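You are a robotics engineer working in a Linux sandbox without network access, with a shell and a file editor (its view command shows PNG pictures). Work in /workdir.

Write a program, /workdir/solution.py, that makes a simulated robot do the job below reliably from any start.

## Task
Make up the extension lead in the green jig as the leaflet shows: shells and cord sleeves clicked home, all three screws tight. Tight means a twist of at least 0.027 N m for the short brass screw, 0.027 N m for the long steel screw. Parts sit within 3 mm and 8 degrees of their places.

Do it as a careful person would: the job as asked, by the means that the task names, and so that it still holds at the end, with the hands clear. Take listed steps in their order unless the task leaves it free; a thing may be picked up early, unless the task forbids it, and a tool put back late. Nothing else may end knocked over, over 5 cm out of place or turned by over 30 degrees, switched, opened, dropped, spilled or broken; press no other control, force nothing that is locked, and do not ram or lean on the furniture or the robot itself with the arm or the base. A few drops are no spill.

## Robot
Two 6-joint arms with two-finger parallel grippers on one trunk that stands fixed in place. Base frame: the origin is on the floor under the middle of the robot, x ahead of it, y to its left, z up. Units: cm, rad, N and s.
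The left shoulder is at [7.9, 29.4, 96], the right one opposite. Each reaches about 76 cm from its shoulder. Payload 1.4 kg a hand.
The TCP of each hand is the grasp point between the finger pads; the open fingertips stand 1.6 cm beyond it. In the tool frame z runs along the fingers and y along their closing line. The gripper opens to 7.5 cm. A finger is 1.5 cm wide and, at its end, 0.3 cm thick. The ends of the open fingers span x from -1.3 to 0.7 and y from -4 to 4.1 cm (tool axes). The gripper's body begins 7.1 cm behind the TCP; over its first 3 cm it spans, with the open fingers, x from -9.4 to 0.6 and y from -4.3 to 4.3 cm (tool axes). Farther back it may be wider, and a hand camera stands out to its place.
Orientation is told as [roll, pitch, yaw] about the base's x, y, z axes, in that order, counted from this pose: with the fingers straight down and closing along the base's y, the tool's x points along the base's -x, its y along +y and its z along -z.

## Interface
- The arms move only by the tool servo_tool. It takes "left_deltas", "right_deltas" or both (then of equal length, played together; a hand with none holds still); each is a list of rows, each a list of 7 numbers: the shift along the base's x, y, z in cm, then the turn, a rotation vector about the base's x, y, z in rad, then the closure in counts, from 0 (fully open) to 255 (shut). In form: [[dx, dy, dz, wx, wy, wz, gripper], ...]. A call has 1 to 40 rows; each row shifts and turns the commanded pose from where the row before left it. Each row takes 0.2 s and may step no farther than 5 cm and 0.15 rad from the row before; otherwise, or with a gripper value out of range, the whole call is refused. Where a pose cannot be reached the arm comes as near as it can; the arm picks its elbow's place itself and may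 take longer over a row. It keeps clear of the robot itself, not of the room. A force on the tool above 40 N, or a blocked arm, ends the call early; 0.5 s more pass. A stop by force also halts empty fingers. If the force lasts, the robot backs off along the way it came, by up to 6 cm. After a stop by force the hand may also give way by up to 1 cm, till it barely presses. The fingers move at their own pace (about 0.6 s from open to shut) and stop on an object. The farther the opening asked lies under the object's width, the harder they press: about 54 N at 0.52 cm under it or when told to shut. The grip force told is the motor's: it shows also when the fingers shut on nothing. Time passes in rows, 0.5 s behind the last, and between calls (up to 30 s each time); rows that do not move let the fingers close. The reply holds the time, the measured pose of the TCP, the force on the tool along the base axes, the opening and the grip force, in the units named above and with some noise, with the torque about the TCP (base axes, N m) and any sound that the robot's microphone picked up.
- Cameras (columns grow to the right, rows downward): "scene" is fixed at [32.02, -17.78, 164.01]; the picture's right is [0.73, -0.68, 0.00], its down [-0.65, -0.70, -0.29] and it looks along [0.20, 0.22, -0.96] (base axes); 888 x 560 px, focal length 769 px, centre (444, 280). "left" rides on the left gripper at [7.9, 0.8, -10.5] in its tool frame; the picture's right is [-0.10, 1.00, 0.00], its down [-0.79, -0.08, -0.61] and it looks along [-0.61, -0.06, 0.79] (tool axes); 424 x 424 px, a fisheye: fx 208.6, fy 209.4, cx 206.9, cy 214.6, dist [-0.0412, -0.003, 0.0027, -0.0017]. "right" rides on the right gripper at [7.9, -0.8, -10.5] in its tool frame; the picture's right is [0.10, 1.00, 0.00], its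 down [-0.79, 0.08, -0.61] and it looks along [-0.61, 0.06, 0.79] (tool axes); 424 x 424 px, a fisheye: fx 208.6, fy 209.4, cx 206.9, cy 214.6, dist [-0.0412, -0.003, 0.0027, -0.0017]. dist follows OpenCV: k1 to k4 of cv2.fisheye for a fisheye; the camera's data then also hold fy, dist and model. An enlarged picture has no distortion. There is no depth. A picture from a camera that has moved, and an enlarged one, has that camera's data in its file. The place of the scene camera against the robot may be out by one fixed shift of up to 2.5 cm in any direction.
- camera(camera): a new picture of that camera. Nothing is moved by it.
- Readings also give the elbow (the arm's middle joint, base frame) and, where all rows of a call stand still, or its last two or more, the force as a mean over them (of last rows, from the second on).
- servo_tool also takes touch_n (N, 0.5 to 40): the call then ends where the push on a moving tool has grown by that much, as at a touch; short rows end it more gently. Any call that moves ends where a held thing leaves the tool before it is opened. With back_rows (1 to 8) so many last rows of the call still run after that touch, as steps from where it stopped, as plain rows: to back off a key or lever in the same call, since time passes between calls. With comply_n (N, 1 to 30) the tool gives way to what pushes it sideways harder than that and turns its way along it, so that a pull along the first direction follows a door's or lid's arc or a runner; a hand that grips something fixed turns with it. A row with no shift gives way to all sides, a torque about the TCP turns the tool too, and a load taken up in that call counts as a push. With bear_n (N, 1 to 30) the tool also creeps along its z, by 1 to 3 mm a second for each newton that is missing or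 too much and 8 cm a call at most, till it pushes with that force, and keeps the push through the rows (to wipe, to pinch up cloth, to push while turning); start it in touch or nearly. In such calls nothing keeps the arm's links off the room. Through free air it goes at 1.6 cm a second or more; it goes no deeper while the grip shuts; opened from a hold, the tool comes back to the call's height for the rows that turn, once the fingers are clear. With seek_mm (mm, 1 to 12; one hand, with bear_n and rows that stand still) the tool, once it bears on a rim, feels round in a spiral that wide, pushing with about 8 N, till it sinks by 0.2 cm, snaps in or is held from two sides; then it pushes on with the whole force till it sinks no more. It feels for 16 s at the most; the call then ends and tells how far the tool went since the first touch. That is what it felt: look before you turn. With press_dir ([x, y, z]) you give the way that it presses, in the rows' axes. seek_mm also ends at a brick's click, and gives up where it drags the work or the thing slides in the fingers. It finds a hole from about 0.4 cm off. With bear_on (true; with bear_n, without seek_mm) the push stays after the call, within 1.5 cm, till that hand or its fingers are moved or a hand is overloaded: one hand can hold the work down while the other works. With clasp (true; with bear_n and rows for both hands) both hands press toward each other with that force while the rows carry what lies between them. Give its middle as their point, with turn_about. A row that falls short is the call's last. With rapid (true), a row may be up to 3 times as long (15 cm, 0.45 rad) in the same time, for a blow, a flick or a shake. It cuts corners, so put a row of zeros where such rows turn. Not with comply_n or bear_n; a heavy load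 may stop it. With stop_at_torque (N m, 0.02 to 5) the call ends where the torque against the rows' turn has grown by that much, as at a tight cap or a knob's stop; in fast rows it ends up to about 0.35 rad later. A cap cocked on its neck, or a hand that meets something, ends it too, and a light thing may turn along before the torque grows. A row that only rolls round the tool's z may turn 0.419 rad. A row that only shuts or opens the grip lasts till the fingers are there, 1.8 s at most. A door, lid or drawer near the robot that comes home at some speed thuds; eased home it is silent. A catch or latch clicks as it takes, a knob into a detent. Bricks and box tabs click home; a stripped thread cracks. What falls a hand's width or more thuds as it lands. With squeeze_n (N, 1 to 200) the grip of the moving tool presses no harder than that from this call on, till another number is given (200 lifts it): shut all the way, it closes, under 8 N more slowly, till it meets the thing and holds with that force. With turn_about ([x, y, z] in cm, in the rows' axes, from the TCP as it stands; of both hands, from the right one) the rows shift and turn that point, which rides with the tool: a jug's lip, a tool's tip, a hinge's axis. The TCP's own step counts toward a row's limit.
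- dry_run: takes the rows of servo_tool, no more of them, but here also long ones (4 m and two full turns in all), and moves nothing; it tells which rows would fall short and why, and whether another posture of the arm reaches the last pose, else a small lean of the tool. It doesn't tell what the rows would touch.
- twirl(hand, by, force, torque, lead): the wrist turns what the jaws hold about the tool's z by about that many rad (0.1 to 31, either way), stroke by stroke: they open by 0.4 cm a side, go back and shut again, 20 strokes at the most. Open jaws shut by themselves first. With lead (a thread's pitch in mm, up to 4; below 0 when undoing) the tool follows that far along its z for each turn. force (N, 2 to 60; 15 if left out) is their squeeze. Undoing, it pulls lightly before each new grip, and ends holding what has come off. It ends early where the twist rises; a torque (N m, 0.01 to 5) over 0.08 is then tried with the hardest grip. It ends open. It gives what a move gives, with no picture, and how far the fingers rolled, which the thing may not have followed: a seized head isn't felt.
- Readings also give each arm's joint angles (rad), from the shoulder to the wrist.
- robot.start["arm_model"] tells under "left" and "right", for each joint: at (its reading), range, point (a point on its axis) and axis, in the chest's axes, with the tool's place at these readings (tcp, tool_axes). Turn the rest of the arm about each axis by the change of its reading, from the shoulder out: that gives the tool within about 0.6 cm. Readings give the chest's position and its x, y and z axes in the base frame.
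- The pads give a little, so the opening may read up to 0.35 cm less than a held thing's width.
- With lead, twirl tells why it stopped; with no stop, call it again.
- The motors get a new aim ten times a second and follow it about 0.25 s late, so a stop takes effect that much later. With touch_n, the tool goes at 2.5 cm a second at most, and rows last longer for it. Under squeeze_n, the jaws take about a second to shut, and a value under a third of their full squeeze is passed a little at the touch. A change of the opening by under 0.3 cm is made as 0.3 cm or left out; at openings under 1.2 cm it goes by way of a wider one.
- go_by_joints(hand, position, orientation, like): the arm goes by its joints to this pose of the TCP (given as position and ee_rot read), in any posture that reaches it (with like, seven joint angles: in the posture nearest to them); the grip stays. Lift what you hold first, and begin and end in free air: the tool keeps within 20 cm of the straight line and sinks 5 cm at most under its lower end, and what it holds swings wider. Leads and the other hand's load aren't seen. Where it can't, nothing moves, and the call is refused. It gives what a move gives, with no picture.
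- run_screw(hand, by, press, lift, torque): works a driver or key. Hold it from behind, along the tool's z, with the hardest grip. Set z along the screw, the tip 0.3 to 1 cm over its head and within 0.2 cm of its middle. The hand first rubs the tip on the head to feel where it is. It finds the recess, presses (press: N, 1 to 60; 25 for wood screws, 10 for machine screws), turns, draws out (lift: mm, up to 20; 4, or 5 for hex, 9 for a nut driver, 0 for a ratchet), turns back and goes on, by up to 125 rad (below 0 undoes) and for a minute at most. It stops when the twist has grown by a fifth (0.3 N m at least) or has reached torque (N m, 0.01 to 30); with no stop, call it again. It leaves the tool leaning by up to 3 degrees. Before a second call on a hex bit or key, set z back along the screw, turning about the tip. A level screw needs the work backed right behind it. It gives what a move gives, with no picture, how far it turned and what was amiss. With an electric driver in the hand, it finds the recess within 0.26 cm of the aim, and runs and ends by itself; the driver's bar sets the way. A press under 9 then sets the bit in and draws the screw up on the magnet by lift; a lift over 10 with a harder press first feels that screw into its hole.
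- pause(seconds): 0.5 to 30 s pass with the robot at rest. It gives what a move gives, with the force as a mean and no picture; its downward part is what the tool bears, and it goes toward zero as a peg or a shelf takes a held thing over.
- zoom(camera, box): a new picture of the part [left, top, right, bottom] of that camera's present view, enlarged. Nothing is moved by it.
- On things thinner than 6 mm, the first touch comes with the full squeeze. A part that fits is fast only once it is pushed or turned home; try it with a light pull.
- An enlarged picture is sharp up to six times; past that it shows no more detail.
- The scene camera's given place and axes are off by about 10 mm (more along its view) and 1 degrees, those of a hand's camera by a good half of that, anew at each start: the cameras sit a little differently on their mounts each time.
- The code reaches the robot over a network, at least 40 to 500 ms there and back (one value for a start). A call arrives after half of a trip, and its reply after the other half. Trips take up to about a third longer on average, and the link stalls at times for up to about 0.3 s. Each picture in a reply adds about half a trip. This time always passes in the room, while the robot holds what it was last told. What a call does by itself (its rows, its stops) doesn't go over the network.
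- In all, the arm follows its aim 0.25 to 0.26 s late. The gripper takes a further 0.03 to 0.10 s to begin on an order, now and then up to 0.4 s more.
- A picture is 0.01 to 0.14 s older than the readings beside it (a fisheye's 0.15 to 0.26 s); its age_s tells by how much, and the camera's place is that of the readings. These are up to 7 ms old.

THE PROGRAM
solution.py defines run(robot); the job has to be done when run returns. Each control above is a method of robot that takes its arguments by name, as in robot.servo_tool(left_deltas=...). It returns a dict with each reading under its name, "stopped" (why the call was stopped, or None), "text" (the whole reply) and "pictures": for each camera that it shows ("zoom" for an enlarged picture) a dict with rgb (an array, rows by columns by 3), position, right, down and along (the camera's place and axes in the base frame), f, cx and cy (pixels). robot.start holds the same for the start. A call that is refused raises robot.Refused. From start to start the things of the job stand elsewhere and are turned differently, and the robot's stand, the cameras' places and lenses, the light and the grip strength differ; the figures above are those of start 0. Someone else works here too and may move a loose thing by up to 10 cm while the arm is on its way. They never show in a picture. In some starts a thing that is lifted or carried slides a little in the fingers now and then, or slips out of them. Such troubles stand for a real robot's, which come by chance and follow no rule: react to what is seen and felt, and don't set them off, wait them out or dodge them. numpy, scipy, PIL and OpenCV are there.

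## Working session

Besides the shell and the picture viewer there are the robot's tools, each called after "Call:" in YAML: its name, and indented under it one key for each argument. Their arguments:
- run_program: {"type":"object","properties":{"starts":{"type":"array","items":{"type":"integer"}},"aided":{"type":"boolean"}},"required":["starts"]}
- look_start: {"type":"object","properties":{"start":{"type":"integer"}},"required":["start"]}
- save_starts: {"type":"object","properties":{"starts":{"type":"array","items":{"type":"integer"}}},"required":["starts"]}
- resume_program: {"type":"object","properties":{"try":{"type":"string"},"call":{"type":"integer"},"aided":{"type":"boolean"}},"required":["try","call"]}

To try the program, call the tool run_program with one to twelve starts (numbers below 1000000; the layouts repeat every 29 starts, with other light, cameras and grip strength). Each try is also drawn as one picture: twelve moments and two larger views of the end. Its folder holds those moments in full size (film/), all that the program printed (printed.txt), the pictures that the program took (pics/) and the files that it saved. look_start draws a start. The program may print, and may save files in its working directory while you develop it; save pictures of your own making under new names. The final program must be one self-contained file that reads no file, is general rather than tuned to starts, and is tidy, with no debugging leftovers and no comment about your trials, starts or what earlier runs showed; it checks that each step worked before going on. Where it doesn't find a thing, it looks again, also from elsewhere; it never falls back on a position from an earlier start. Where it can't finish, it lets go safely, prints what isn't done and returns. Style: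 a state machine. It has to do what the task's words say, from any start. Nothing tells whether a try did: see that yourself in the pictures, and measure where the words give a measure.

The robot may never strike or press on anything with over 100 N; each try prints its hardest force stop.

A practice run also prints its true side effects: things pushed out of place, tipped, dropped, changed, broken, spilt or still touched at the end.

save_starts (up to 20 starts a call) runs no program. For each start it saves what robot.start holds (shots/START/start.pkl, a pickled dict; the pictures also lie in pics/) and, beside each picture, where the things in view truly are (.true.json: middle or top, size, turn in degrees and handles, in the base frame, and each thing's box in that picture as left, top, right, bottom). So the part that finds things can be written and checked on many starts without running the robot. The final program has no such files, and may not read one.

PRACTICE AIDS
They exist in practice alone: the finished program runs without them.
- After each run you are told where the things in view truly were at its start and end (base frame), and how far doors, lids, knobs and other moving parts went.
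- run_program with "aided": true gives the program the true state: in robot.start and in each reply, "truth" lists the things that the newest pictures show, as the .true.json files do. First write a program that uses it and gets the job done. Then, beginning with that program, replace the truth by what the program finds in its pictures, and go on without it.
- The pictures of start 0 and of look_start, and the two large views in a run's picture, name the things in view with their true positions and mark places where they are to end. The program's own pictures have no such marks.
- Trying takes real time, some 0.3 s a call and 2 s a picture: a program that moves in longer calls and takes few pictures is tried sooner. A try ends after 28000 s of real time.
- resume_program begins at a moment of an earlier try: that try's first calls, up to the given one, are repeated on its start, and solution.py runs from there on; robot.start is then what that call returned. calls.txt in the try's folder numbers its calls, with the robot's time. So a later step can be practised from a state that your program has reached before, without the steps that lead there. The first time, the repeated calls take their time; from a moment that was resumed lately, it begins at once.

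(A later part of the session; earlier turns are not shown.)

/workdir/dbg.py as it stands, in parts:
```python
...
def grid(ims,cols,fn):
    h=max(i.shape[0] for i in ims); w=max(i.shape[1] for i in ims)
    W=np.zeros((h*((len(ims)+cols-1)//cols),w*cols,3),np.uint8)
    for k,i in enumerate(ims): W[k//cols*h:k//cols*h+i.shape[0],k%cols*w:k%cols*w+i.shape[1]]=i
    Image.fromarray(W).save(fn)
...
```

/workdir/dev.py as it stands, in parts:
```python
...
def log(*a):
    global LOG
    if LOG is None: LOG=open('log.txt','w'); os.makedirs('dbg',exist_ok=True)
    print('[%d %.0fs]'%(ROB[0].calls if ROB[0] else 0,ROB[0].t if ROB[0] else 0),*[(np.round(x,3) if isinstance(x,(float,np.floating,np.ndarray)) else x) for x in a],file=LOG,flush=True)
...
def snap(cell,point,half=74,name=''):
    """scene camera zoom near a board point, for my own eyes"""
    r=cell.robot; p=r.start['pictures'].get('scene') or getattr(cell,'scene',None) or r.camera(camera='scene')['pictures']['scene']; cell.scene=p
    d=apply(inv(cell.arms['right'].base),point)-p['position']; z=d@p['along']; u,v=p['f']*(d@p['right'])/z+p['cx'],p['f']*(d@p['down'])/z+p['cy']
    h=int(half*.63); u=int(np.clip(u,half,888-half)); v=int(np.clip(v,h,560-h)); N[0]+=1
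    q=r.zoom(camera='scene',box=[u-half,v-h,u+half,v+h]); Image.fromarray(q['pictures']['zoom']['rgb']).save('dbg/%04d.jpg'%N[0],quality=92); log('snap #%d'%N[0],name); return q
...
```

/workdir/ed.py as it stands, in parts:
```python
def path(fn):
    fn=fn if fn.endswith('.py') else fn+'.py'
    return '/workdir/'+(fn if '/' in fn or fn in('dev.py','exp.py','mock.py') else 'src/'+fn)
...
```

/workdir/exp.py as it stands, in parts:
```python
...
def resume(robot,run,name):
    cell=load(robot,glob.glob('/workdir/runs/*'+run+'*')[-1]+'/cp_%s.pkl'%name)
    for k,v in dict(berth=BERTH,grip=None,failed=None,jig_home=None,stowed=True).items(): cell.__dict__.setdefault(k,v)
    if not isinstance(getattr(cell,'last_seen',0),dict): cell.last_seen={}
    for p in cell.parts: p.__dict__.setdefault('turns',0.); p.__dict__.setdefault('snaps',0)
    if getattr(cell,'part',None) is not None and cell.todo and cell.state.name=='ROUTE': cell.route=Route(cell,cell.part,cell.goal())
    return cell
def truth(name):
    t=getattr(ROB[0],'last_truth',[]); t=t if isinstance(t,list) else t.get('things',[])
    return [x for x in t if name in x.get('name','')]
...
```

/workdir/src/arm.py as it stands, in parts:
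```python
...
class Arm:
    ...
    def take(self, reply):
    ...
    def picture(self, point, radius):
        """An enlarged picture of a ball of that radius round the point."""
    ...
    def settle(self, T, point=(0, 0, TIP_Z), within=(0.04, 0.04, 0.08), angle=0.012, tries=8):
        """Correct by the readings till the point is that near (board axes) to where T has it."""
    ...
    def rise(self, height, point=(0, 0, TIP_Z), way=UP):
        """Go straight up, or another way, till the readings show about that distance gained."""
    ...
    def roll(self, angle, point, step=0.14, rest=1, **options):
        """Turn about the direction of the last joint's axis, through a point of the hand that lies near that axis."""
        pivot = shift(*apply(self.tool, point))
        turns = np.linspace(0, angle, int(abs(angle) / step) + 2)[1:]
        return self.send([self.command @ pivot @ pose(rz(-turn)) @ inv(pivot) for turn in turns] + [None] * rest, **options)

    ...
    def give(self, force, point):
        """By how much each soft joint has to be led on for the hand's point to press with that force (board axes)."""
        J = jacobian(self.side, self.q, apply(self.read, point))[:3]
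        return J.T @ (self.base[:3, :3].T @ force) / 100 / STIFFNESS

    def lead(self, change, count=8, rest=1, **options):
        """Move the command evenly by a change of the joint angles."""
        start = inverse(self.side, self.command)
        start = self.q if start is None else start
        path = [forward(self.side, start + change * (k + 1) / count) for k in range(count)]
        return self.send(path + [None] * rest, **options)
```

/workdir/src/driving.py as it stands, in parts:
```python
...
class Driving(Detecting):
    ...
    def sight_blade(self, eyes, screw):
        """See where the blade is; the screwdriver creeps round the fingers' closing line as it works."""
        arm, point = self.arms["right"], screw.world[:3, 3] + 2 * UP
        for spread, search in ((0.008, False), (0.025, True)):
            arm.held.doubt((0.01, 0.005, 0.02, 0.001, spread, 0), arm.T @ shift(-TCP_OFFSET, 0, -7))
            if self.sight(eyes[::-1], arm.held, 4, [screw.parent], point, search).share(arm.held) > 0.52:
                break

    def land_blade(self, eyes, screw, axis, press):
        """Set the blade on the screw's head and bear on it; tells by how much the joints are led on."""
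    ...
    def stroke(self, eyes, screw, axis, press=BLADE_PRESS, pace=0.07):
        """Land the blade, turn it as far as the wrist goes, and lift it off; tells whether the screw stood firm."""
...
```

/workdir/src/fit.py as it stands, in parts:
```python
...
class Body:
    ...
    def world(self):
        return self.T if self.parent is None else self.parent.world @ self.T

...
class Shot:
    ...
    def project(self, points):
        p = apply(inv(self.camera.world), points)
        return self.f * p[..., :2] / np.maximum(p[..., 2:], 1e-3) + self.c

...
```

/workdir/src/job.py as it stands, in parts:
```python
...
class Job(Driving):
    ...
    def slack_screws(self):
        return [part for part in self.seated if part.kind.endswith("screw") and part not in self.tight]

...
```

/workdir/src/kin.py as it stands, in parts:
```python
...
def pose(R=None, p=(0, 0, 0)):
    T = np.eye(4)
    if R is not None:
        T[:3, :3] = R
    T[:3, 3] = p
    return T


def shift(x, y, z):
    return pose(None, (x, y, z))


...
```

View /workdir/pics/a.png

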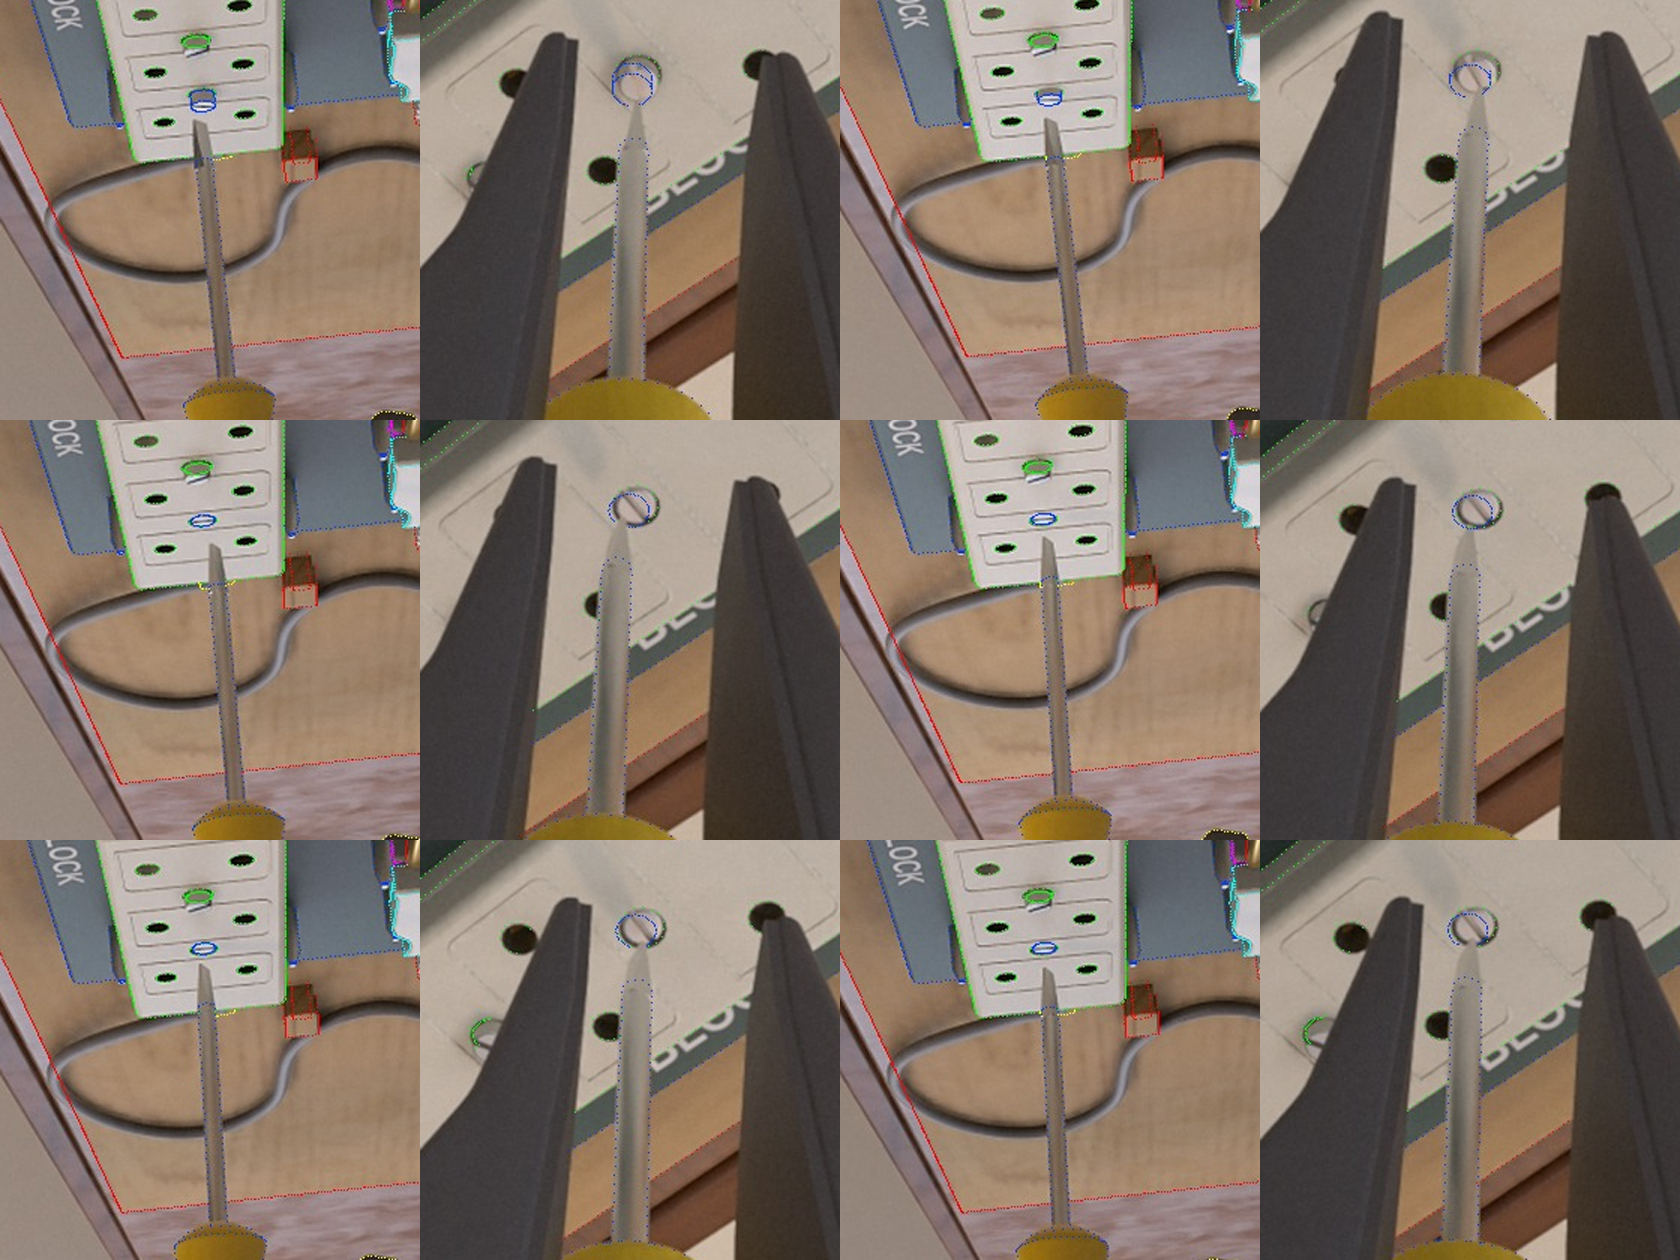

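```bash
cd /workdir; grep stop_at runs/062*/trace.txt | awk 'NR%2==1' | sed -E 's/ +/ /g' | cut -c1-175 | awk 'NR%3==1'; cat src/hand.py | sed -n 1,39p; sed -n 80,87p src/grips.py; grep -E "^(15[2-4][0-9]) r" runs/061*/trace.txt | sed -E 's/ +/ /g' | grep -o "^[0-9]* r\|w[0-9.]*" | tr '\n' ' '
```

```text
1564 r n29 cmd -7.21 -3.88 -0.35 | got -7.11 -4.07 -0.42 | lag 0.31 0.66 -1.40 | F 0.9 -1.7 3.0 | qlag -0.68 4.42 -4.99 2.45 0.11 0.17 | at -2.16 -5.38 10.12 w1.55 {'stop_at_t
1603 r n29 cmd -7.08 -4.31 -0.42 | got -7.05 -4.42 -0.51 | lag 0.15 0.65 -1.27 | F 0.9 -2.7 2.7 | qlag -0.59 4.03 -4.50 1.95 0.28 0.54 | at -2.23 -5.58 9.98 w1.52 {'stop_at_to
1656 r n29 cmd -6.96 -4.34 -0.36 | got -6.90 -4.41 -0.44 | lag 0.17 0.60 -1.43 | F -0.5 0.5 3.8 | qlag -0.57 4.47 -4.98 2.43 0.23 0.36 | at -2.18 -5.57 9.96 w1.48 {'stop_at_to
1714 r n29 cmd 6.80 4.11 0.41 | got 6.78 3.98 0.50 | lag -0.11 1.17 0.32 | F 1.5 -1.9 -0.0 | qlag -0.43 2.09 -4.41 1.33 -0.26 0.75 | at 5.03 -1.96 10.83 w1.48 {'stop_at_torque
1769 r n29 cmd 6.62 3.75 0.30 | got 6.75 3.49 0.22 | lag -0.13 1.24 0.48 | F 0.4 -1.0 -0.3 | qlag -0.63 2.00 -4.67 1.50 0.26 0.57 | at 4.83 -2.29 10.68 w1.45 {'stop_at_torque'
1834 r n57 cmd -6.59 -3.46 -0.27 | got -6.89 -3.65 -0.28 | lag 0.63 0.57 -1.51 | F -1.3 2.8 4.0 | qlag -0.73 4.68 -5.34 3.35 -0.51 -0.18 | at -2.40 -5.22 10.03 w1.48 {'stop_at
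1891 r n29 cmd 6.62 3.29 0.31 | got 6.89 3.28 0.18 | lag -0.01 1.11 0.32 | F -1.4 3.8 -0.4 | qlag -0.69 2.01 -4.39 1.46 0.30 -0.00 | at 4.89 -2.28 10.65 w1.48 {'stop_at_torque
1944 r n29 cmd 6.61 3.20 0.32 | got 6.98 3.22 0.30 | lag -0.12 1.22 0.50 | F -0.1 -0.9 -1.6 | qlag -0.54 2.39 -5.41 2.05 0.06 -0.12 | at 5.07 -2.30 10.78 w1.48 {'stop_at_torqu
2001 r n29 cmd -6.51 -3.22 -0.24 | got -6.63 -3.37 -0.31 | lag 0.78 -0.21 -3.10 | F -0.6 -1.2 8.3 | qlag -0.76 5.48 -3.16 2.05 0.34 -0.54 | at -2.18 -5.11 9.83 w1.45 {'stop_at
from parts import *

# ---------------------------------------------------------------- the hand, in tool axes

TIP_Z, EDGE_X, OPEN = 1.6, 0.7, 7.5


def finger_pieces():
    """The finger on the +y side, with the inner face of its tip at y = 0."""
    def section(z, back, outer):
        inner = 0.046 * (TIP_Z - z)
        return [(EDGE_X, inner + 0.05, z), (EDGE_X - 0.05, inner, z), (EDGE_X, outer - 0.05, z), (EDGE_X - 0.05, outer, z),
                (back, inner, z), (back, outer * (1 if z > 0 else 0.85), z)]
    end = [(x, y, TIP_Z) for x in (0.54, -0.45) for y in (0.025, 0.277)]
    levels = [section(*s) for s in ((1.46, -0.6, 0.327), (-1.16, -3.05, 0.79), (-3.1, -4.68, 1.6), (-4.6, -6.85, 2.23), (-5.9, -9.6, 2.4))]
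    return [np.array(end + levels[0] + levels[1])] + [np.array(a + b) for a, b in zip(levels[1:-1], levels[2:])]


def finger(sign):
    pieces = [p * (1, sign, 1) for p in finger_pieces()]
    solid = Solid(pieces[:2], 0.12, plain=pieces[2:] + [box(-9.6, 0.8, 0, sign * 2.4, -7.1, -5.3)])
    solid.sharp[:], solid.halo = False, 0.04
    return solid


def palm(side):
    y = 0.8 * SIDES[side]
    return Solid([], plain=[box(-9.6, 0.8, -4.3, 4.3, -9.0, -6.2), lathe([(-26, 3.0), (-9, 3.0)], -TCP_OFFSET, 0, 8),
                            box(-9.4, -7, -1.5, 1.5, -11, -9), box(-2, 8.5, y - 0.5, y + 0.5, -12.7, -11.7)])


def camera_mount(side):
    s = SIDES[side]
    return camera_pose(dict(position=(7.9, 0.8 * s, -10.5), right=(-0.1 * s, 1, 0), down=(-0.79, -0.08 * s, -0.61),
                            along=(-0.61, -0.06 * s, 0.79)))


FINGERS = {sign: finger(sign) for sign in (1, -1)}
CAMERA_HOUSING = Solid([], plain=[box(-1.2, 1.2, -1.2, 1.2, -2.6, -0.2)])
        if any(np.linalg.norm(twist(inv(S @ grip.T) @ failed.T) * (1, 1, 1, 3, 3, 3)) < 0.6 for S in likenesses(kind)):
            grip.cost += 0.5


# The screwdriver is fetched by its neck from the side, and worked on the roll joint's axis, deep between the fingers.
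SIDEWAYS = ry(-1.22) @ DOWN @ rz(np.pi)
FETCHING_GRIP = Grip(pose(SIDEWAYS, (0, 0, 7.4) - SIDEWAYS @ (-0.1, 0, 0.8)), 1.9)
WORKING_GRIP = Grip(pose(DOWN, (0, 0, 13.4) - DOWN @ (-TCP_OFFSET, 0, -5.4)), 1.66)
1530 r w2.77 1531 r w2.77 1533 r w2.77 1534 r w2.77 1537 r w2.77 1538 r w2.77 1541 r w2.77 1542 r w2.77 1543 r w2.77 1546 r w2.77 1547 r w1.57 
```

```bash
cd /workdir; cat src/passing.py
```

```text
from handling import *

# ---------------------------------------------------------------- passing a part from hand to hand

STANDOFF = 4.5


class Meeting:
    """The taking hand's grip, the part's pose in the air, the play that each hand opens by, and the cost."""

    def __init__(self, grip, P, play, cost):
        self.grip, self.P, self.play, self.cost = grip, P, play, cost


def drawn_back(T, distance):
    return T @ shift(0, 0, -distance)


class Passing(Handling):
    def rendezvous(self, part, hands, wide=None):
        """The cost and the pose of the part in the air before the robot, for two hands at given poses on it."""
        across = unit(hands["right"][:3, 2] - hands["left"][:3, 2])
        frame = np.c_[across, np.linalg.svd([across])[2][1:].T]
        frame[:, 2] *= np.linalg.det(frame)
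        middle = (hands["left"][:3, 3] + hands["right"][:3, 3]) / 2
        robot = self.arms["right"].base[:3, 3]
        options = []
        for z, yaw, tilt, spin in product((10, 16), (0, -0.5, 0.5), (0, -0.5, 0.5), np.radians(np.arange(0, 360, 24))):
            R = rz(np.pi + yaw) @ ry(tilt) @ rx(spin) @ frame.T
            P, cost = pose(R, (robot[0], min(-6, robot[1] + 43), z) - R @ middle), 0.0
            for side, T in hands.items():
                T = P @ T
                q = self.arms[side].joints_for(T) if T[2, 2] < 0.1 and cost < np.inf else None
                cost += np.inf if slack(q) < 0.12 else 0.5 * (1 + T[2, 2]) ** 2 + 2 * max(0, 0.45 - slack(q)) + max(0, 1.2 - q[2])
            if cost < np.inf:
                options.append((cost, (cost, P)))

        def judge(item):
            cost, P = item
            things = self.obstacles(part)
            poses = [(self.arms[side], drawn_back(P @ T, back)) for side, T in hands.items() for back in (0, STANDOFF)]
            if any(slack(arm.joints_for(T)) < 0.05 or gap(arm.solids(T, OPEN) + [(P, part.solid)], things, 2) < 2 for arm, T in poses):
                return None
            room = apart(*(arm.balls(arm.joints_for(T), OPEN if arm is wide else 3.0) for arm, T in poses[::2]))
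            return room > self.berth - 2.5 and (cost + 0.3 * max(0, 3 - room), P)

        return cheapest(options, judge)

    def inspect(self, arm):
        """Show the held part to the other hand's camera from the side, to learn how it lies between the fingers."""
        part, other = arm.held, self.other(arm)
        point = (apply(part.T, part.solid.middle) + (0, 0, 1)) / 2
        aim = unit(other.camera.T[:3, :3] @ (0, -0.32, 1))
        level = ry(np.arctan2(-aim[0], aim[2]))
        options = []
        for facing, spin in product((1, -1), np.radians([0, 60, 120, 180, 240, 300])):
            R = rx(facing * 1.3) @ rz(spin) @ level
            T = pose(R, point - (17 + part.solid.radius) * R @ aim - R @ other.camera.T[:3, 3])
            if gap(other.solids(T, OPEN), [Body(*pair) for pair in arm.solids(np.eye(4), loaded=True)], 2.5) >= 2.5:
                options.append((abs(T[2, 2]), T))

        def judge(T):
            cost, P = self.rendezvous(part, {arm.side: inv(part.T), other.side: inv(part.T) @ T}, other)
            return P is not None and (cost, (P @ inv(part.T), T))

        best = cheapest(options, judge)[1]
        if best is None:
            raise Stuck("the %s cannot be shown to the other hand" % part.kind)
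        held, T = best
        other.grip(OPEN)
        self.go(arm, held)
        self.travel(other, other.joints_for(held @ T))
        part.doubt((0.1, 0.01, 0.1, 0.02, 0.15, 0.01), arm.T @ shift(0, 0, TIP_Z - 0.3))
        for turn in (0, 0.6):
            if turn:
                arm.follow([arm.q + (0, 0, 0, 0, 0, -turn * np.sign(arm.q[5]))])
            arm.loosen()
            self.sight([other], part, part.solid.radius + 2.2, point=apply(arm.T, point), search=True)

    def room_between(self, part, holder, held, mover, grip, play, need):
        """The room that a hand has to come to its grip on a part, or leave it, beside the hand that holds it."""
        there = [Body(*pair) for pair in holder.solids(held.T, held.width)]
        room = 0.8
        for back in (0, 1, 2.2, STANDOFF):
            solids = mover.solids(drawn_back(grip.T, back), grip.width + 2 * play)
            room = gap(solids, there, room)
            if room < need or gap(solids[:2], [Body(np.eye(4), part.solid)], 0.2) < 0.15:
                return 0.0
        return room

    def meeting(self, part, giver, give, take, need=0.12):
        """Where the giver, with its grip, can pass the part to the other hand's grip; or None."""
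        taker = self.other(giver)
        if np.linalg.norm(take.T[:3, 2] - give.T[:3, 2]) < 0.6 or np.linalg.norm((take.T - give.T)[:3] @ (0, 0, 1.1, 1)) < 1:
            return None
        rooms = []
        for play in (0.55, 0.35):
            room = self.room_between(part, giver, give, taker, take, play, need)
            rooms.append((room and min(room, self.room_between(part, taker, take, giver, give, play, need)), play))
        room, play = max(rooms, key=lambda r: r[0] + 0.3 * r[1] * (r[0] > 0))
        if room == 0:
            return None
        cost, P = self.rendezvous(part, {giver.side: give.T, taker.side: take.T})
        tips = apply(take.T, box(-0.4, 0.5, -take.width / 2 - play, take.width / 2 + play, 0, 1))
        eye = (give.T @ giver.camera.T)[:3, 3]
        blind = 1 - self.visible(eye, tips, giver.solids(give.T, give.width)[:2])
        return None if P is None else Meeting(take, P, play, 0.4 * cost + 2 * (0.8 - room) + 0.55 - play + 0.6 * blind)

    def hand_over(self, giver, meeting, squeeze=SQUEEZE):
        part, taker, give, take = giver.held, self.other(giver), giver.present_grip(), meeting.grip
        taker.grip(take.width + 2 * meeting.play)
        self.go(giver, meeting.P @ inv(part.T))
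        self.travel(taker, taker.joints_for(drawn_back(part.world @ take.T, STANDOFF)))
        for arm in (giver, taker):
            arm.loosen()
        for back, within in ((STANDOFF, 0.5), (2.0, 0.15), (0.9, 0.08)):
            taker.settle(drawn_back(part.world @ take.T, back), within=within, angle=0.03)
            between_hands = (apply(giver.T, (0, 0, 1)) + apply(taker.T, (0, 0, 1))) / 2
            self.sight([taker, giver], part, 2.6 + back / 2 + 0.3 * part.solid.radius, point=between_hands, search=back == STANDOFF)
        taker.settle(part.world @ take.T, within=0.06, angle=0.025)
        off = twist(inv(part.world @ take.T) @ taker.T)
        taker.grip(0, squeeze)
        self.note("taken", off, taker.width, take.width, taker.grip_force)
        if not fits(taker.width, take):
            taker.grip(take.width + 2 * meeting.play)
            raise Stuck("the %s hand missed the %s" % (taker.side, part.kind))
        giver.grip(give.width + 2 * meeting.play)
        giver.held = None
        taker.take_over(part, take, off, (0.07, 0.03, 0.07, 0.04, 0.06, 0.015))
        giver.glide(shift(*-STANDOFF * giver.T[:3, 2]), step=0.4)
```

```bash
cd /workdir; cat > solution.py <<'X'
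import sys; sys.path.insert(0,'/workdir')
from exp import *
import driving
def run(robot):
    cell=resume(robot,'062','down'); R=cell.arms['right']; d=R.held
    def tr(): return [(x['centre'],x.get('yaw')) for x in truth('steel screw')+truth('flat screwd')]
    eyes,screw,axis=cell.dev
    for k,screw in enumerate([screw,cell.slack_screws[1]]):
        screw.T=shift(*np.r_[np.round(screw.T[0,3]-.9)*0+(.9 if screw.T[0,3]>0 else -1.9),0,screw.T[2,3]])
        def aim(h): return pose(rot(np.cross(R.T[:3,2],axis)),screw.world[:3,3]+h*UP)@pose(None,-d.world[:3,3])@R.T
        R.settle(aim(1.0),d.T[:3,3],within=(.2,.2,.2),angle=.025)
        cell.sight_blade(eyes,screw)
        R.settle(aim(.5),d.T[:3,3],within=(.06,.06,.15),angle=.025)
        log('before',tr(),R.q)
        r=cell.robot.run_screw(hand='right',by=8.0,press=8,lift=4,torque=0.15)
        log('TEXT',r['text']); R.take(r); R.command=R.read
        log('after',d.world[:3,3]-screw.world[:3,3],R.q); snap(cell,screw.world[:3,3])
        R.rise(1.5,d.T[:3,3]); R.roll(1.95-R.q[5],d.T[:3,3]); R.settle(aim(1.0),d.T[:3,3],within=(.2,.2,.2),angle=.025); cell.sight_blade(eyes,screw); log(tr())
X
```

```text
(no output)
```

Call:
resume_program:
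  try: "062_start0"
  call: 1769
  aided: true

```text
start 0: the program ran to its end; ended at 3716 s after 36 calls; force stops 0; side effects: el driver is still touched; picture: runs/063_start0/film.png
truly, at the start (base frame, cm): brass prong middle [51.5, 6.3, 73.3], turned 98.0 degrees; brass contact rail middle [49.3, 27.2, 72.2], turned 156.0 degrees; brass prong middle [46.6, 7.3, 73.3], turned 139.0 degrees; brass contact rail middle [48.4, 12.8, 73.5], turned 2.0 degrees; white lower shell middle [60.8, 4.5, 74.0], turned -90.0 degrees; cream lower shell middle [61.0, 13.5, 74.0], turned -90.0 degrees; white upper shell middle [54.6, 4.5, 74.0], turned -90.0 degrees; cream upper shell middle [54.3, 13.5, 73.6], turned -90.0 degrees; white cord sleeve middle [57.0, -21.1, 74.0], turned -90.0 degrees; black cord sleeve middle [51.2, -21.6, 74.0], turned -90.0 degrees; long steel screw middle [55.1, 21.5, 73.2], turned 63.0 degrees; long steel screw middle [42.3, 21.3, 72.2], turned 157.0 degrees; yellow flat screwdriver middle [60.1, 21.8, 79.7], turned -90.0 degrees; green jig middle [53.8, -7.0, 74.4], turned -90.0 degrees; lead work board middle [53.8, -10.0, 74.6], turned -90.0 degrees; short grey cord middle [53.8, -34.6, 73.3]
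truly, at the end (base frame, cm): brass prong middle [53.5, -8.5, 75.0], turned -94.0 degrees; brass contact rail middle [49.6, -7.9, 75.2], turned -92.0 degrees; brass prong middle [55.4, -8.5, 75.0], turned -93.0 degrees; brass contact rail middle [47.7, -7.8, 75.2], turned -92.0 degrees; white lower shell middle [54.4, -10.7, 74.8], turned -92.0 degrees; cream lower shell middle [48.6, -8.3, 74.9], turned -92.0 degrees; white upper shell middle [54.4, -10.7, 75.5], turned -92.0 degrees; cream upper shell middle [48.6, -8.3, 75.9], turned -92.0 degrees; white cord sleeve middle [54.3, -12.1, 75.2], turned -93.0 degrees; black cord sleeve middle [48.5, -13.1, 75.3], turned -87.0 degrees; long steel screw middle [48.6, -9.2, 75.6], turned -8.0 degrees; long steel screw middle [48.7, -6.4, 75.9], turned -157.0 degrees; yellow flat screwdriver middle [48.5, -6.1, 84.4], turned -62.0 degrees; green jig middle [51.2, -8.4, 74.4], turned -92.0 degrees; lead work board middle [53.5, -10.1, 74.6], turned -91.0 degrees; short grey cord middle [52.4, -25.6, 73.5]
```

```bash
cd /workdir; cut -c1-260 runs/063*/log.txt | grep -v "^left" | head -60; tail -5 runs/063*/printed.txt
```

```text
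[1774 3665s] look #1 l 0.57/0.63 u2=22 jig:0.57/1528(67) screwdriver:0.60/1001(61) cream_upper:0.68/1828(103) f:0.77/54(8) f:0.76/91(13) | s:0.05,0.02,0.00,0.1,-0.3,-0.1 c:0.00,-0.00,-0.00,0.0,-0.0,-0.0 h:0.00,-0.02,0.00,0.0,0.0,-0.0
[1777 3670s] before [([48.6, -9.2, 75.6], -8.0), ([48.7, -6.4, 75.9], -157.0), ([48.5, -8.9, 83.6], -65.0)] [ 0.489  0.911  1.02   1.214 -0.036  1.935]
[1778 3678s] STOPPED the wrist has no room to roll
[1778 3678s] TEXT time_s: 3678.5
right_position: [51.81, -10.97, 84.79]
right_ee_rot: [0.005, 0.035, 2.422]
right_ft_force: [-0.1, -0.4, 5.0]
right_torque: [0.13, 0.23, 0.0]
right_grip_width: 1.48
right_grip_force: 54.3
right_joint angles: [0.489, 0.899, 0.0, 1.061, 1.173, 1.606, -1.934]
right_elbow: [25.99, -19.4, 112.4]
chest position: [-0.01, -0.02, 96.01]
chest axes: [[1.0, 0.0, 0.0001], [0.0, 1.0, 0.0], [-0.0001, 0.0, 1.0]]
turned: 0.0
stopped: the wrist has no room to roll
[1778 3678s] after [-0.019  0.052 -0.106] [ 0.488  0.901  1.059  1.174 -0.034  1.934]
[1780 3678s] snap #2 
[1786 3685s] look #3 l 0.56/0.61 u2=13 jig:0.56/1522(65) screwdriver:0.57/1001(55) cream_upper:0.68/1935(105) f:0.69/51(7) f:0.76/85(12) | s:0.00,0.01,0.00,0.1,-0.1,-0.0 c:0.00,-0.00,-0.00,0.0,-0.0,-0.0 h:-0.00,-0.01,0.00,0.0,0.0,0.0
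[1786 3685s] [([48.6, -9.2, 75.6], -8.0), ([48.7, -6.4, 75.9], -157.0), ([48.4, -8.9, 84.4], -65.0)]
[1790 3691s] look #4 l 0.57/0.66 u2=14 jig:0.59/1614(75) screwdriver:0.60/988(61) cream_upper:0.72/1856(113) f:0.88/33(6) f:0.86/59(10) | s:0.01,0.02,-0.01,0.1,-0.1,0.0 c:-0.00,-0.00,0.00,0.0,0.0,-0.0
[1796 3699s] before [([48.6, -9.2, 75.6], -8.0), ([48.7, -6.4, 75.9], -157.0), ([48.5, -6.1, 83.7], -65.0)] [ 0.539  0.991  0.868  1.288 -0.035  1.9  ]
[1797 3708s] STOPPED the wrist has no room to roll
[1797 3708s] TEXT time_s: 3707.5
right_position: [51.74, -8.07, 85.12]
right_ee_rot: [0.008, 0.033, 2.438]
right_ft_force: [-3.5, -1.8, 4.4]
right_torque: [0.15, 0.19, 0.0]
right_grip_width: 1.48
right_grip_force: 54.3
right_joint angles: [0.541, 0.977, 0.0, 0.902, 1.258, 1.606, -1.897]
right_elbow: [26.51, -17.69, 110.81]
chest position: [-0.01, -0.02, 96.01]
chest axes: [[1.0, 0.0, 0.0001], [0.0, 1.0, 0.0], [-0.0001, 0.0, 1.0]]
turned: 0.0
stopped: the wrist has no room to roll
[1797 3708s] after [ 0.    -0.102  0.165] [ 0.54   0.976  0.907  1.256 -0.034  1.898]
[1798 3708s] snap #5 
[1805 3715s] look #6 l 0.57/0.67 u2=11 jig:0.59/1615(75) screwdriver:0.60/1000(61) cream_upper:0.72/1861(113) f:0.94/25(5) f:0.86/54(10) | s:-0.01,0.02,-0.01,0.1,-0.0,0.1 c:-0.00,-0.00,-0.00,0.0,0.0,-0.0
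[1805 3715s] [([48.6, -9.2, 75.6], -8.0), ([48.7, -6.4, 75.9], -157.0), ([48.5, -6.1, 84.4], -62.0)]
```

```bash
cd /workdir; cat > solution.py <<'X'
import sys; sys.path.insert(0,'/workdir')
from exp import *
import driving
def run(robot):
    cell=resume(robot,'062','down'); R=cell.arms['right']; d=R.held
    def tr(): return [(x['centre'],x.get('yaw')) for x in truth('steel screw')+truth('flat screwd')]
    eyes,screw,axis=cell.dev; screw=cell.slack_screws[1]; screw.T=shift(-1.9,0,screw.T[2,3])
    for q5 in (0.6,-.8):
        def aim(h): return pose(rot(np.cross(R.T[:3,2],axis)),screw.world[:3,3]+h*UP)@pose(None,-d.world[:3,3])@R.T
        R.roll(q5-R.q[5],d.T[:3,3])
        R.settle(aim(1.0),d.T[:3,3],within=(.2,.2,.2),angle=.025)
        cell.sight_blade(eyes,screw)
        R.settle(aim(.5),d.T[:3,3],within=(.06,.06,.15),angle=.025)
        log('before',tr(),R.q)
        r=cell.robot.run_screw(hand='right',by=5.0,press=8,lift=4,torque=0.15)
        log('TEXT',r['text'][r['text'].index('turned'):]); R.take(r); R.command=R.read
        log('after',d.world[:3,3]-screw.world[:3,3],R.q); snap(cell,screw.world[:3,3])
        R.rise(1.5,d.T[:3,3]); R.settle(aim(1.0),d.T[:3,3],within=(.2,.2,.2),angle=.025); cell.sight_blade(eyes,screw); log(tr())
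X
```

```text
(no output)
```

Call:
resume_program:
  try: "062_start0"
  call: 1769
  aided: true

```text
start 0: the program ran to its end; ended at 3774 s after 34 calls; force stops 0; side effects: el driver is still touched; picture: runs/064_start0/film.png
truly, at the start (base frame, cm): brass prong middle [51.5, 6.3, 73.3], turned 98.0 degrees; brass contact rail middle [49.3, 27.2, 72.2], turned 156.0 degrees; brass prong middle [46.6, 7.3, 73.3], turned 139.0 degrees; brass contact rail middle [48.4, 12.8, 73.5], turned 2.0 degrees; white lower shell middle [60.8, 4.5, 74.0], turned -90.0 degrees; cream lower shell middle [61.0, 13.5, 74.0], turned -90.0 degrees; white upper shell middle [54.6, 4.5, 74.0], turned -90.0 degrees; cream upper shell middle [54.3, 13.5, 73.6], turned -90.0 degrees; white cord sleeve middle [57.0, -21.1, 74.0], turned -90.0 degrees; black cord sleeve middle [51.2, -21.6, 74.0], turned -90.0 degrees; long steel screw middle [55.1, 21.5, 73.2], turned 63.0 degrees; long steel screw middle [42.3, 21.3, 72.2], turned 157.0 degrees; yellow flat screwdriver middle [60.1, 21.8, 79.7], turned -90.0 degrees; green jig middle [53.8, -7.0, 74.4], turned -90.0 degrees; lead work board middle [53.8, -10.0, 74.6], turned -90.0 degrees; short grey cord middle [53.8, -34.6, 73.3]
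truly, at the end (base frame, cm): brass contact rail middle [49.6, -7.9, 75.2], turned -92.0 degrees; brass prong middle [55.4, -8.5, 75.0], turned -93.0 degrees; brass contact rail middle [47.7, -7.8, 75.2], turned -92.0 degrees; white lower shell middle [54.4, -10.7, 74.8], turned -92.0 degrees; cream lower shell middle [48.6, -8.3, 74.9], turned -92.0 degrees; white upper shell middle [54.4, -10.7, 75.5], turned -92.0 degrees; cream upper shell middle [48.6, -8.3, 75.9], turned -92.0 degrees; white cord sleeve middle [54.3, -12.1, 75.2], turned -93.0 degrees; black cord sleeve middle [48.5, -13.1, 75.3], turned -87.0 degrees; long steel screw middle [48.6, -9.2, 75.6], turned -8.0 degrees; long steel screw middle [48.7, -6.4, 75.9], turned -154.0 degrees; yellow flat screwdriver middle [48.8, -7.0, 84.2], turned 105.0 degrees; green jig middle [51.2, -8.4, 74.4], turned -92.0 degrees; lead work board middle [53.5, -10.1, 74.6], turned -91.0 degrees; short grey cord middle [52.4, -25.6, 73.5]; orange tester screwdriver middle [68.0, 25.1, 72.6], turned -12.0 degrees
```

```bash
cd /workdir; cut -c1-200 runs/064*/log.txt | grep -v "^left" | head -60; tail -5 runs/064*/printed.txt
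```

```text
[1774 3668s] look #1 l 0.57/0.63 u2=26 jig:0.51/1685(54) screwdriver:0.63/1001(66) cream_upper:0.77/1696(118) | s:-0.01,0.05,-0.01,0.2,0.0,0.0 c:0.00,-0.00,-0.00,0.0,0.0,-0.0 h:-0.00,0.01,0.01,-0.0,0.
[1776 3672s] before [([48.6, -9.2, 75.6], -8.0), ([48.7, -6.4, 75.9], -157.0), ([48.8, -6.2, 83.6], -141.0)] [ 0.53   1.005  0.842  1.298 -0.03   0.566]
[1777 3714s] STOPPED the arm has no room here
[1777 3714s] TEXT turned: 0.0
stopped: the arm has no room here
[1777 3714s] after [-0.412  0.194 -0.047] [ 0.581  1.232  0.426  1.547 -0.126  0.42 ]
[1779 3714s] snap #2 
[1786 3721s] look #3 l 0.57/0.67 u2=24 jig:0.57/1669(71) screwdriver:0.62/993(64) cream_upper:0.78/1757(121) | s:0.05,0.02,0.00,0.1,-0.2,0.0 c:0.00,-0.00,-0.00,0.0,0.0,-0.0 h:-0.01,0.00,0.01,-0.0,0.0,
[1786 3721s] [([48.6, -9.2, 75.6], -8.0), ([48.7, -6.4, 75.9], -154.0), ([48.9, -6.1, 84.4], -147.0)]
[1791 3729s] look #4 l 0.58/0.64 u2=22 jig:0.48/1737(47) screwdriver:0.64/1018(69) cream_upper:0.70/1861(108) f:0.82/129(19) f:0.75/28(4) | s:0.01,0.03,0.00,0.1,-0.1,0.0 c:-0.00,0.00,0.00,-0.0,0.0,-0.
[1794 3735s] before [([48.6, -9.2, 75.6], -8.0), ([48.7, -6.4, 75.9], -154.0), ([48.9, -6.6, 83.7], 140.0)] [ 0.521  0.98   0.886  1.269 -0.033 -0.788]
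[1795 3764s] STOPPED the bit has left its recess
[1795 3764s] TEXT turned: 0.471
stopped: the bit has left its recess
[1795 3764s] after [-1.803  1.499  0.239] [ 0.312  0.646  1.711  0.409  0.45  -1.272]
[1796 3764s] snap #5 
[1803 3774s] look #6 l 0.57/0.63 u2=31 jig:0.52/1555(51) screwdriver:0.59/1025(60) cream_upper:0.74/1856(117) f:0.78/131(18) f:0.71/96(12) | s:0.22,-0.02,0.04,-0.0,-0.9,-0.0 c:-0.00,0.00,0.00,0.0,0.0,
[1803 3774s] [([48.6, -9.2, 75.6], -8.0), ([48.7, -6.4, 75.9], -154.0), ([48.8, -7.0, 84.2], 105.0)]
```

```bash
cd /workdir
cat > solution.py <<'X'
import sys; sys.path.insert(0,'/workdir')
from exp import *
import driving
def run(robot):
    cell=resume(robot,'062','down'); R=cell.arms['right']; L=cell.arms['left']; d=R.held
    eyes,screw,axis=cell.dev; screw.T=shift(.9,0,screw.T[2,3]); p=screw.world[:3,3]; ims=[]
    def pic():
        for a in (R,L):
            sh=a.picture(p,1); c=sh.project(p).astype(int); ims.append(cv2.resize(np.pad(sh.rgb,((60,60),(60,60),(0,0)))[c[1]+20:c[1]+120,c[0]+10:c[0]+110],(300,300),interpolation=cv2.INTER_CUBIC))
    def at(): return d.world[:3,3]-p
    pic()
    led=cell.land_blade(eyes,screw,axis,3); log('landed',at(),R.force); pic()
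    for way in ((1,0,0),(-1,0,0),(0,1,0),(0,-1,0)):
        way=np.array(way,float)
        for k in range(14):
            R.lead(R.give(.4*way,d.T[:3,3]),2,2); log('slide',way[:2],at(),R.force.round(1))
            if at()@way>.35: break
        pic()
    R.lead(-led,3,0); R.rise(.8,d.T[:3,3]); t=d.T[:3,3].copy(); cell.sight_blade(eyes,screw); log('creep',d.T[:3,3]-t)
    grid(ims,4,'/workdir/pics/a.png')
X
```

```text
(no output)
```

Call:
resume_program:
  try: "062_start0"
  call: 1769

```text
start 0: the program ran to its end; ended at 3749 s after 72 calls; force stops 0; side effects: el driver is still touched; picture: runs/065_start0/film.png
truly, at the start (base frame, cm): brass prong middle [51.5, 6.3, 73.3], turned 98.0 degrees; brass contact rail middle [49.3, 27.2, 72.2], turned 156.0 degrees; brass prong middle [46.6, 7.3, 73.3], turned 139.0 degrees; brass contact rail middle [48.4, 12.8, 73.5], turned 2.0 degrees; white lower shell middle [60.8, 4.5, 74.0], turned -90.0 degrees; cream lower shell middle [61.0, 13.5, 74.0], turned -90.0 degrees; white upper shell middle [54.6, 4.5, 74.0], turned -90.0 degrees; cream upper shell middle [54.3, 13.5, 73.6], turned -90.0 degrees; white cord sleeve middle [57.0, -21.1, 74.0], turned -90.0 degrees; black cord sleeve middle [51.2, -21.6, 74.0], turned -90.0 degrees; long steel screw middle [55.1, 21.5, 73.2], turned 63.0 degrees; long steel screw middle [42.3, 21.3, 72.2], turned 157.0 degrees; yellow flat screwdriver middle [60.1, 21.8, 79.7], turned -90.0 degrees; green jig middle [53.8, -7.0, 74.4], turned -90.0 degrees; lead work board middle [53.8, -10.0, 74.6], turned -90.0 degrees; short grey cord middle [53.8, -34.6, 73.3]
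truly, at the end (base frame, cm): brass prong middle [53.6, -8.4, 75.0], turned -94.0 degrees; brass contact rail middle [49.7, -7.8, 75.2], turned -92.0 degrees; brass prong middle [55.4, -8.5, 75.0], turned -93.0 degrees; brass contact rail middle [47.8, -7.8, 75.2], turned -92.0 degrees; white lower shell middle [54.4, -10.7, 74.8], turned -92.0 degrees; cream lower shell middle [48.7, -8.3, 74.9], turned -92.0 degrees; white upper shell middle [54.4, -10.7, 75.5], turned -92.0 degrees; cream upper shell middle [48.7, -8.3, 75.9], turned -92.0 degrees; white cord sleeve middle [54.4, -12.0, 75.2], turned -93.0 degrees; black cord sleeve middle [48.6, -13.1, 75.3], turned -88.0 degrees; long steel screw middle [48.6, -9.2, 75.6], turned -8.0 degrees; long steel screw middle [48.7, -6.4, 75.9], turned -157.0 degrees; yellow flat screwdriver middle [48.7, -7.0, 84.3], turned -65.0 degrees; green jig middle [51.3, -8.4, 74.4], turned -92.0 degrees; lead work board middle [53.5, -10.1, 74.6], turned -91.0 degrees; short grey cord middle [52.4, -25.6, 73.6]
```

```bash
cd /workdir; sed -E 's/ +/ /g' runs/065*/log.txt | cut -c1-100 | head -64; tail -5 runs/065*/printed.txt
```

```text
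[1775 3664s] look #1 l 0.56/0.63 u2=24 jig:0.55/1491(63) screwdriver:0.61/1060(65) cream_upper:0.66/
[1781 3674s] landed [ 0.013 -0.208 -0.121] [ 2.84 -3.899 3.031]
[1784 3676s] slide [1. 0.] [ 0.227 -0.159 -0.097] [ 1.1 -3.2 2.1]
[1785 3678s] slide [1. 0.] [ 0.249 -0.12 -0.099] [-1.4 1.7 4.4]
[1786 3679s] slide [1. 0.] [ 0.317 -0.162 -0.109] [-0.4 -0.7 3.2]
[1787 3681s] slide [1. 0.] [ 0.343 -0.131 -0.115] [-2.2 2. 4. ]
[1788 3682s] slide [1. 0.] [ 0.481 -0.188 -0.114] [-1. -1.1 3. ]
[1791 3684s] slide [-1. 0.] [ 0.473 -0.2 -0.113] [ 0.3 -2. 2.4]
[1792 3686s] slide [-1. 0.] [ 0.412 -0.149 -0.119] [-0.2 -0. 2.9]
[1793 3687s] slide [-1. 0.] [ 0.358 -0.134 -0.121] [-1. 1.5 4.2]
[1794 3689s] slide [-1. 0.] [ 0.32 -0.165 -0.122] [-0.6 0.9 3.5]
[1795 3690s] slide [-1. 0.] [ 0.186 -0.179 -0.084] [-1. 1.8 3.8]
[1796 3692s] slide [-1. 0.] [ 0.081 -0.225 -0.112] [ 2.1 -2.7 2.3]
[1797 3693s] slide [-1. 0.] [ 0.012 -0.228 -0.104] [-0. 1.5 3.8]
[1798 3695s] slide [-1. 0.] [-0.057 -0.232 -0.116] [ 1. -0.4 3.4]
[1799 3696s] slide [-1. 0.] [-0.25 -0.226 -0.109] [ 1.3 -0.4 1.3]
[1800 3698s] slide [-1. 0.] [-0.289 -0.231 -0.1 ] [ 1.4 -0.7 3.1]
[1801 3699s] slide [-1. 0.] [-0.314 -0.235 -0.131] [2. 0. 2.8]
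[1802 3701s] slide [-1. 0.] [-0.326 -0.23 -0.107] [1.8 0.4 2.9]
[1803 3702s] slide [-1. 0.] [-0.344 -0.228 -0.107] [1.3 1.3 4. ]
[1804 3704s] slide [-1. 0.] [-0.403 -0.235 -0.098] [ 2.3 -0.3 3.4]
[1807 3705s] slide [0. 1.] [-0.394 -0.23 -0.089] [ 3.7 -3.8 1.7]
[1808 3707s] slide [0. 1.] [-0.412 -0.215 -0.079] [ 1.7 -0.3 3.7]
[1809 3708s] slide [0. 1.] [-0.406 -0.189 -0.079] [ 1.5 -0.4 3. ]
[1810 3710s] slide [0. 1.] [-0.448 -0.177 -0.089] [ 2.1 -0.5 1.9]
[1811 3711s] slide [0. 1.] [-0.442 -0.129 -0.109] [ 3.3 -3.8 1.9]
[1812 3713s] slide [0. 1.] [-0.437 -0.04 -0.078] [ 2. -0.5 2.8]
[1813 3714s] slide [0. 1.] [-0.455 0.193 -0.095] [ 2.3 -2.1 1.8]
[1814 3716s] slide [0. 1.] [-0.448 0.217 -0.09 ] [ 3.6 -4.6 1.7]
[1815 3717s] slide [0. 1.] [-0.446 0.247 -0.09 ] [ 3.4 -4.5 2. ]
[1816 3719s] slide [0. 1.] [-0.433 0.294 -0.069] [ 3.9 -5.7 1.3]
[1817 3720s] slide [0. 1.] [-0.428 0.33 -0.053] [ 2.6 -4.7 2.2]
[1818 3722s] slide [0. 1.] [-0.457 0.341 -0.064] [ 1.6 -1.8 2.9]
[1819 3723s] slide [0. 1.] [-0.428 0.393 -0.092] [ 1.1 -1.6 3.3]
[1822 3725s] slide [ 0. -1.] [-0.447 0.407 -0.103] [ 1.7 -2.4 3. ]
[1823 3727s] slide [ 0. -1.] [-0.48 0.392 -0.103] [ 3.1 -3.7 2.4]
[1824 3728s] slide [ 0. -1.] [-0.501 0.37 -0.104] [ 2.2 -2.3 2.4]
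[1825 3730s] slide [ 0. -1.] [-0.527 0.355 -0.094] [1. 0.3 3.4]
[1826 3731s] slide [ 0. -1.] [-0.546 0.347 -0.09 ] [ 3.2 -3.3 1.8]
[1827 3733s] slide [ 0. -1.] [-0.564 0.342 -0.09 ] [1. 1.1 4.5]
[1828 3734s] slide [ 0. -1.] [-0.553 0.329 -0.08 ] [ 3.1 -3.8 1.5]
[1829 3736s] slide [ 0. -1.] [-0.564 0.311 -0.071] [0.9 0.8 3.3]
[1830 3737s] slide [ 0. -1.] [-0.586 0.293 -0.081] [1.1 0.5 3.7]
[1831 3739s] slide [ 0. -1.] [-0.628 0.254 -0.102] [ 4.1 -3.3 1.7]
[1832 3740s] slide [ 0. -1.] [-0.641 0.229 -0.093] [ 2.5 -0.5 2. ]
[1833 3742s] slide [ 0. -1.] [-0.665 0.207 -0.094] [ 1.4 -0.1 2.1]
[1834 3743s] slide [ 0. -1.] [-0.68 0.17 -0.104] [ 2. -0.5 2.4]
[1835 3744s] slide [ 0. -1.] [-0.699 0.15 -0.115] [1.8 0.2 2.1]
[1841 3748s] look #2 l 0.56/0.64 u2=57 jig:0.58/1617(74) screwdriver:0.62/891(59) cream_upper:0.67/2
[1841 3748s] creep [0.139 0.103 0.005]
```

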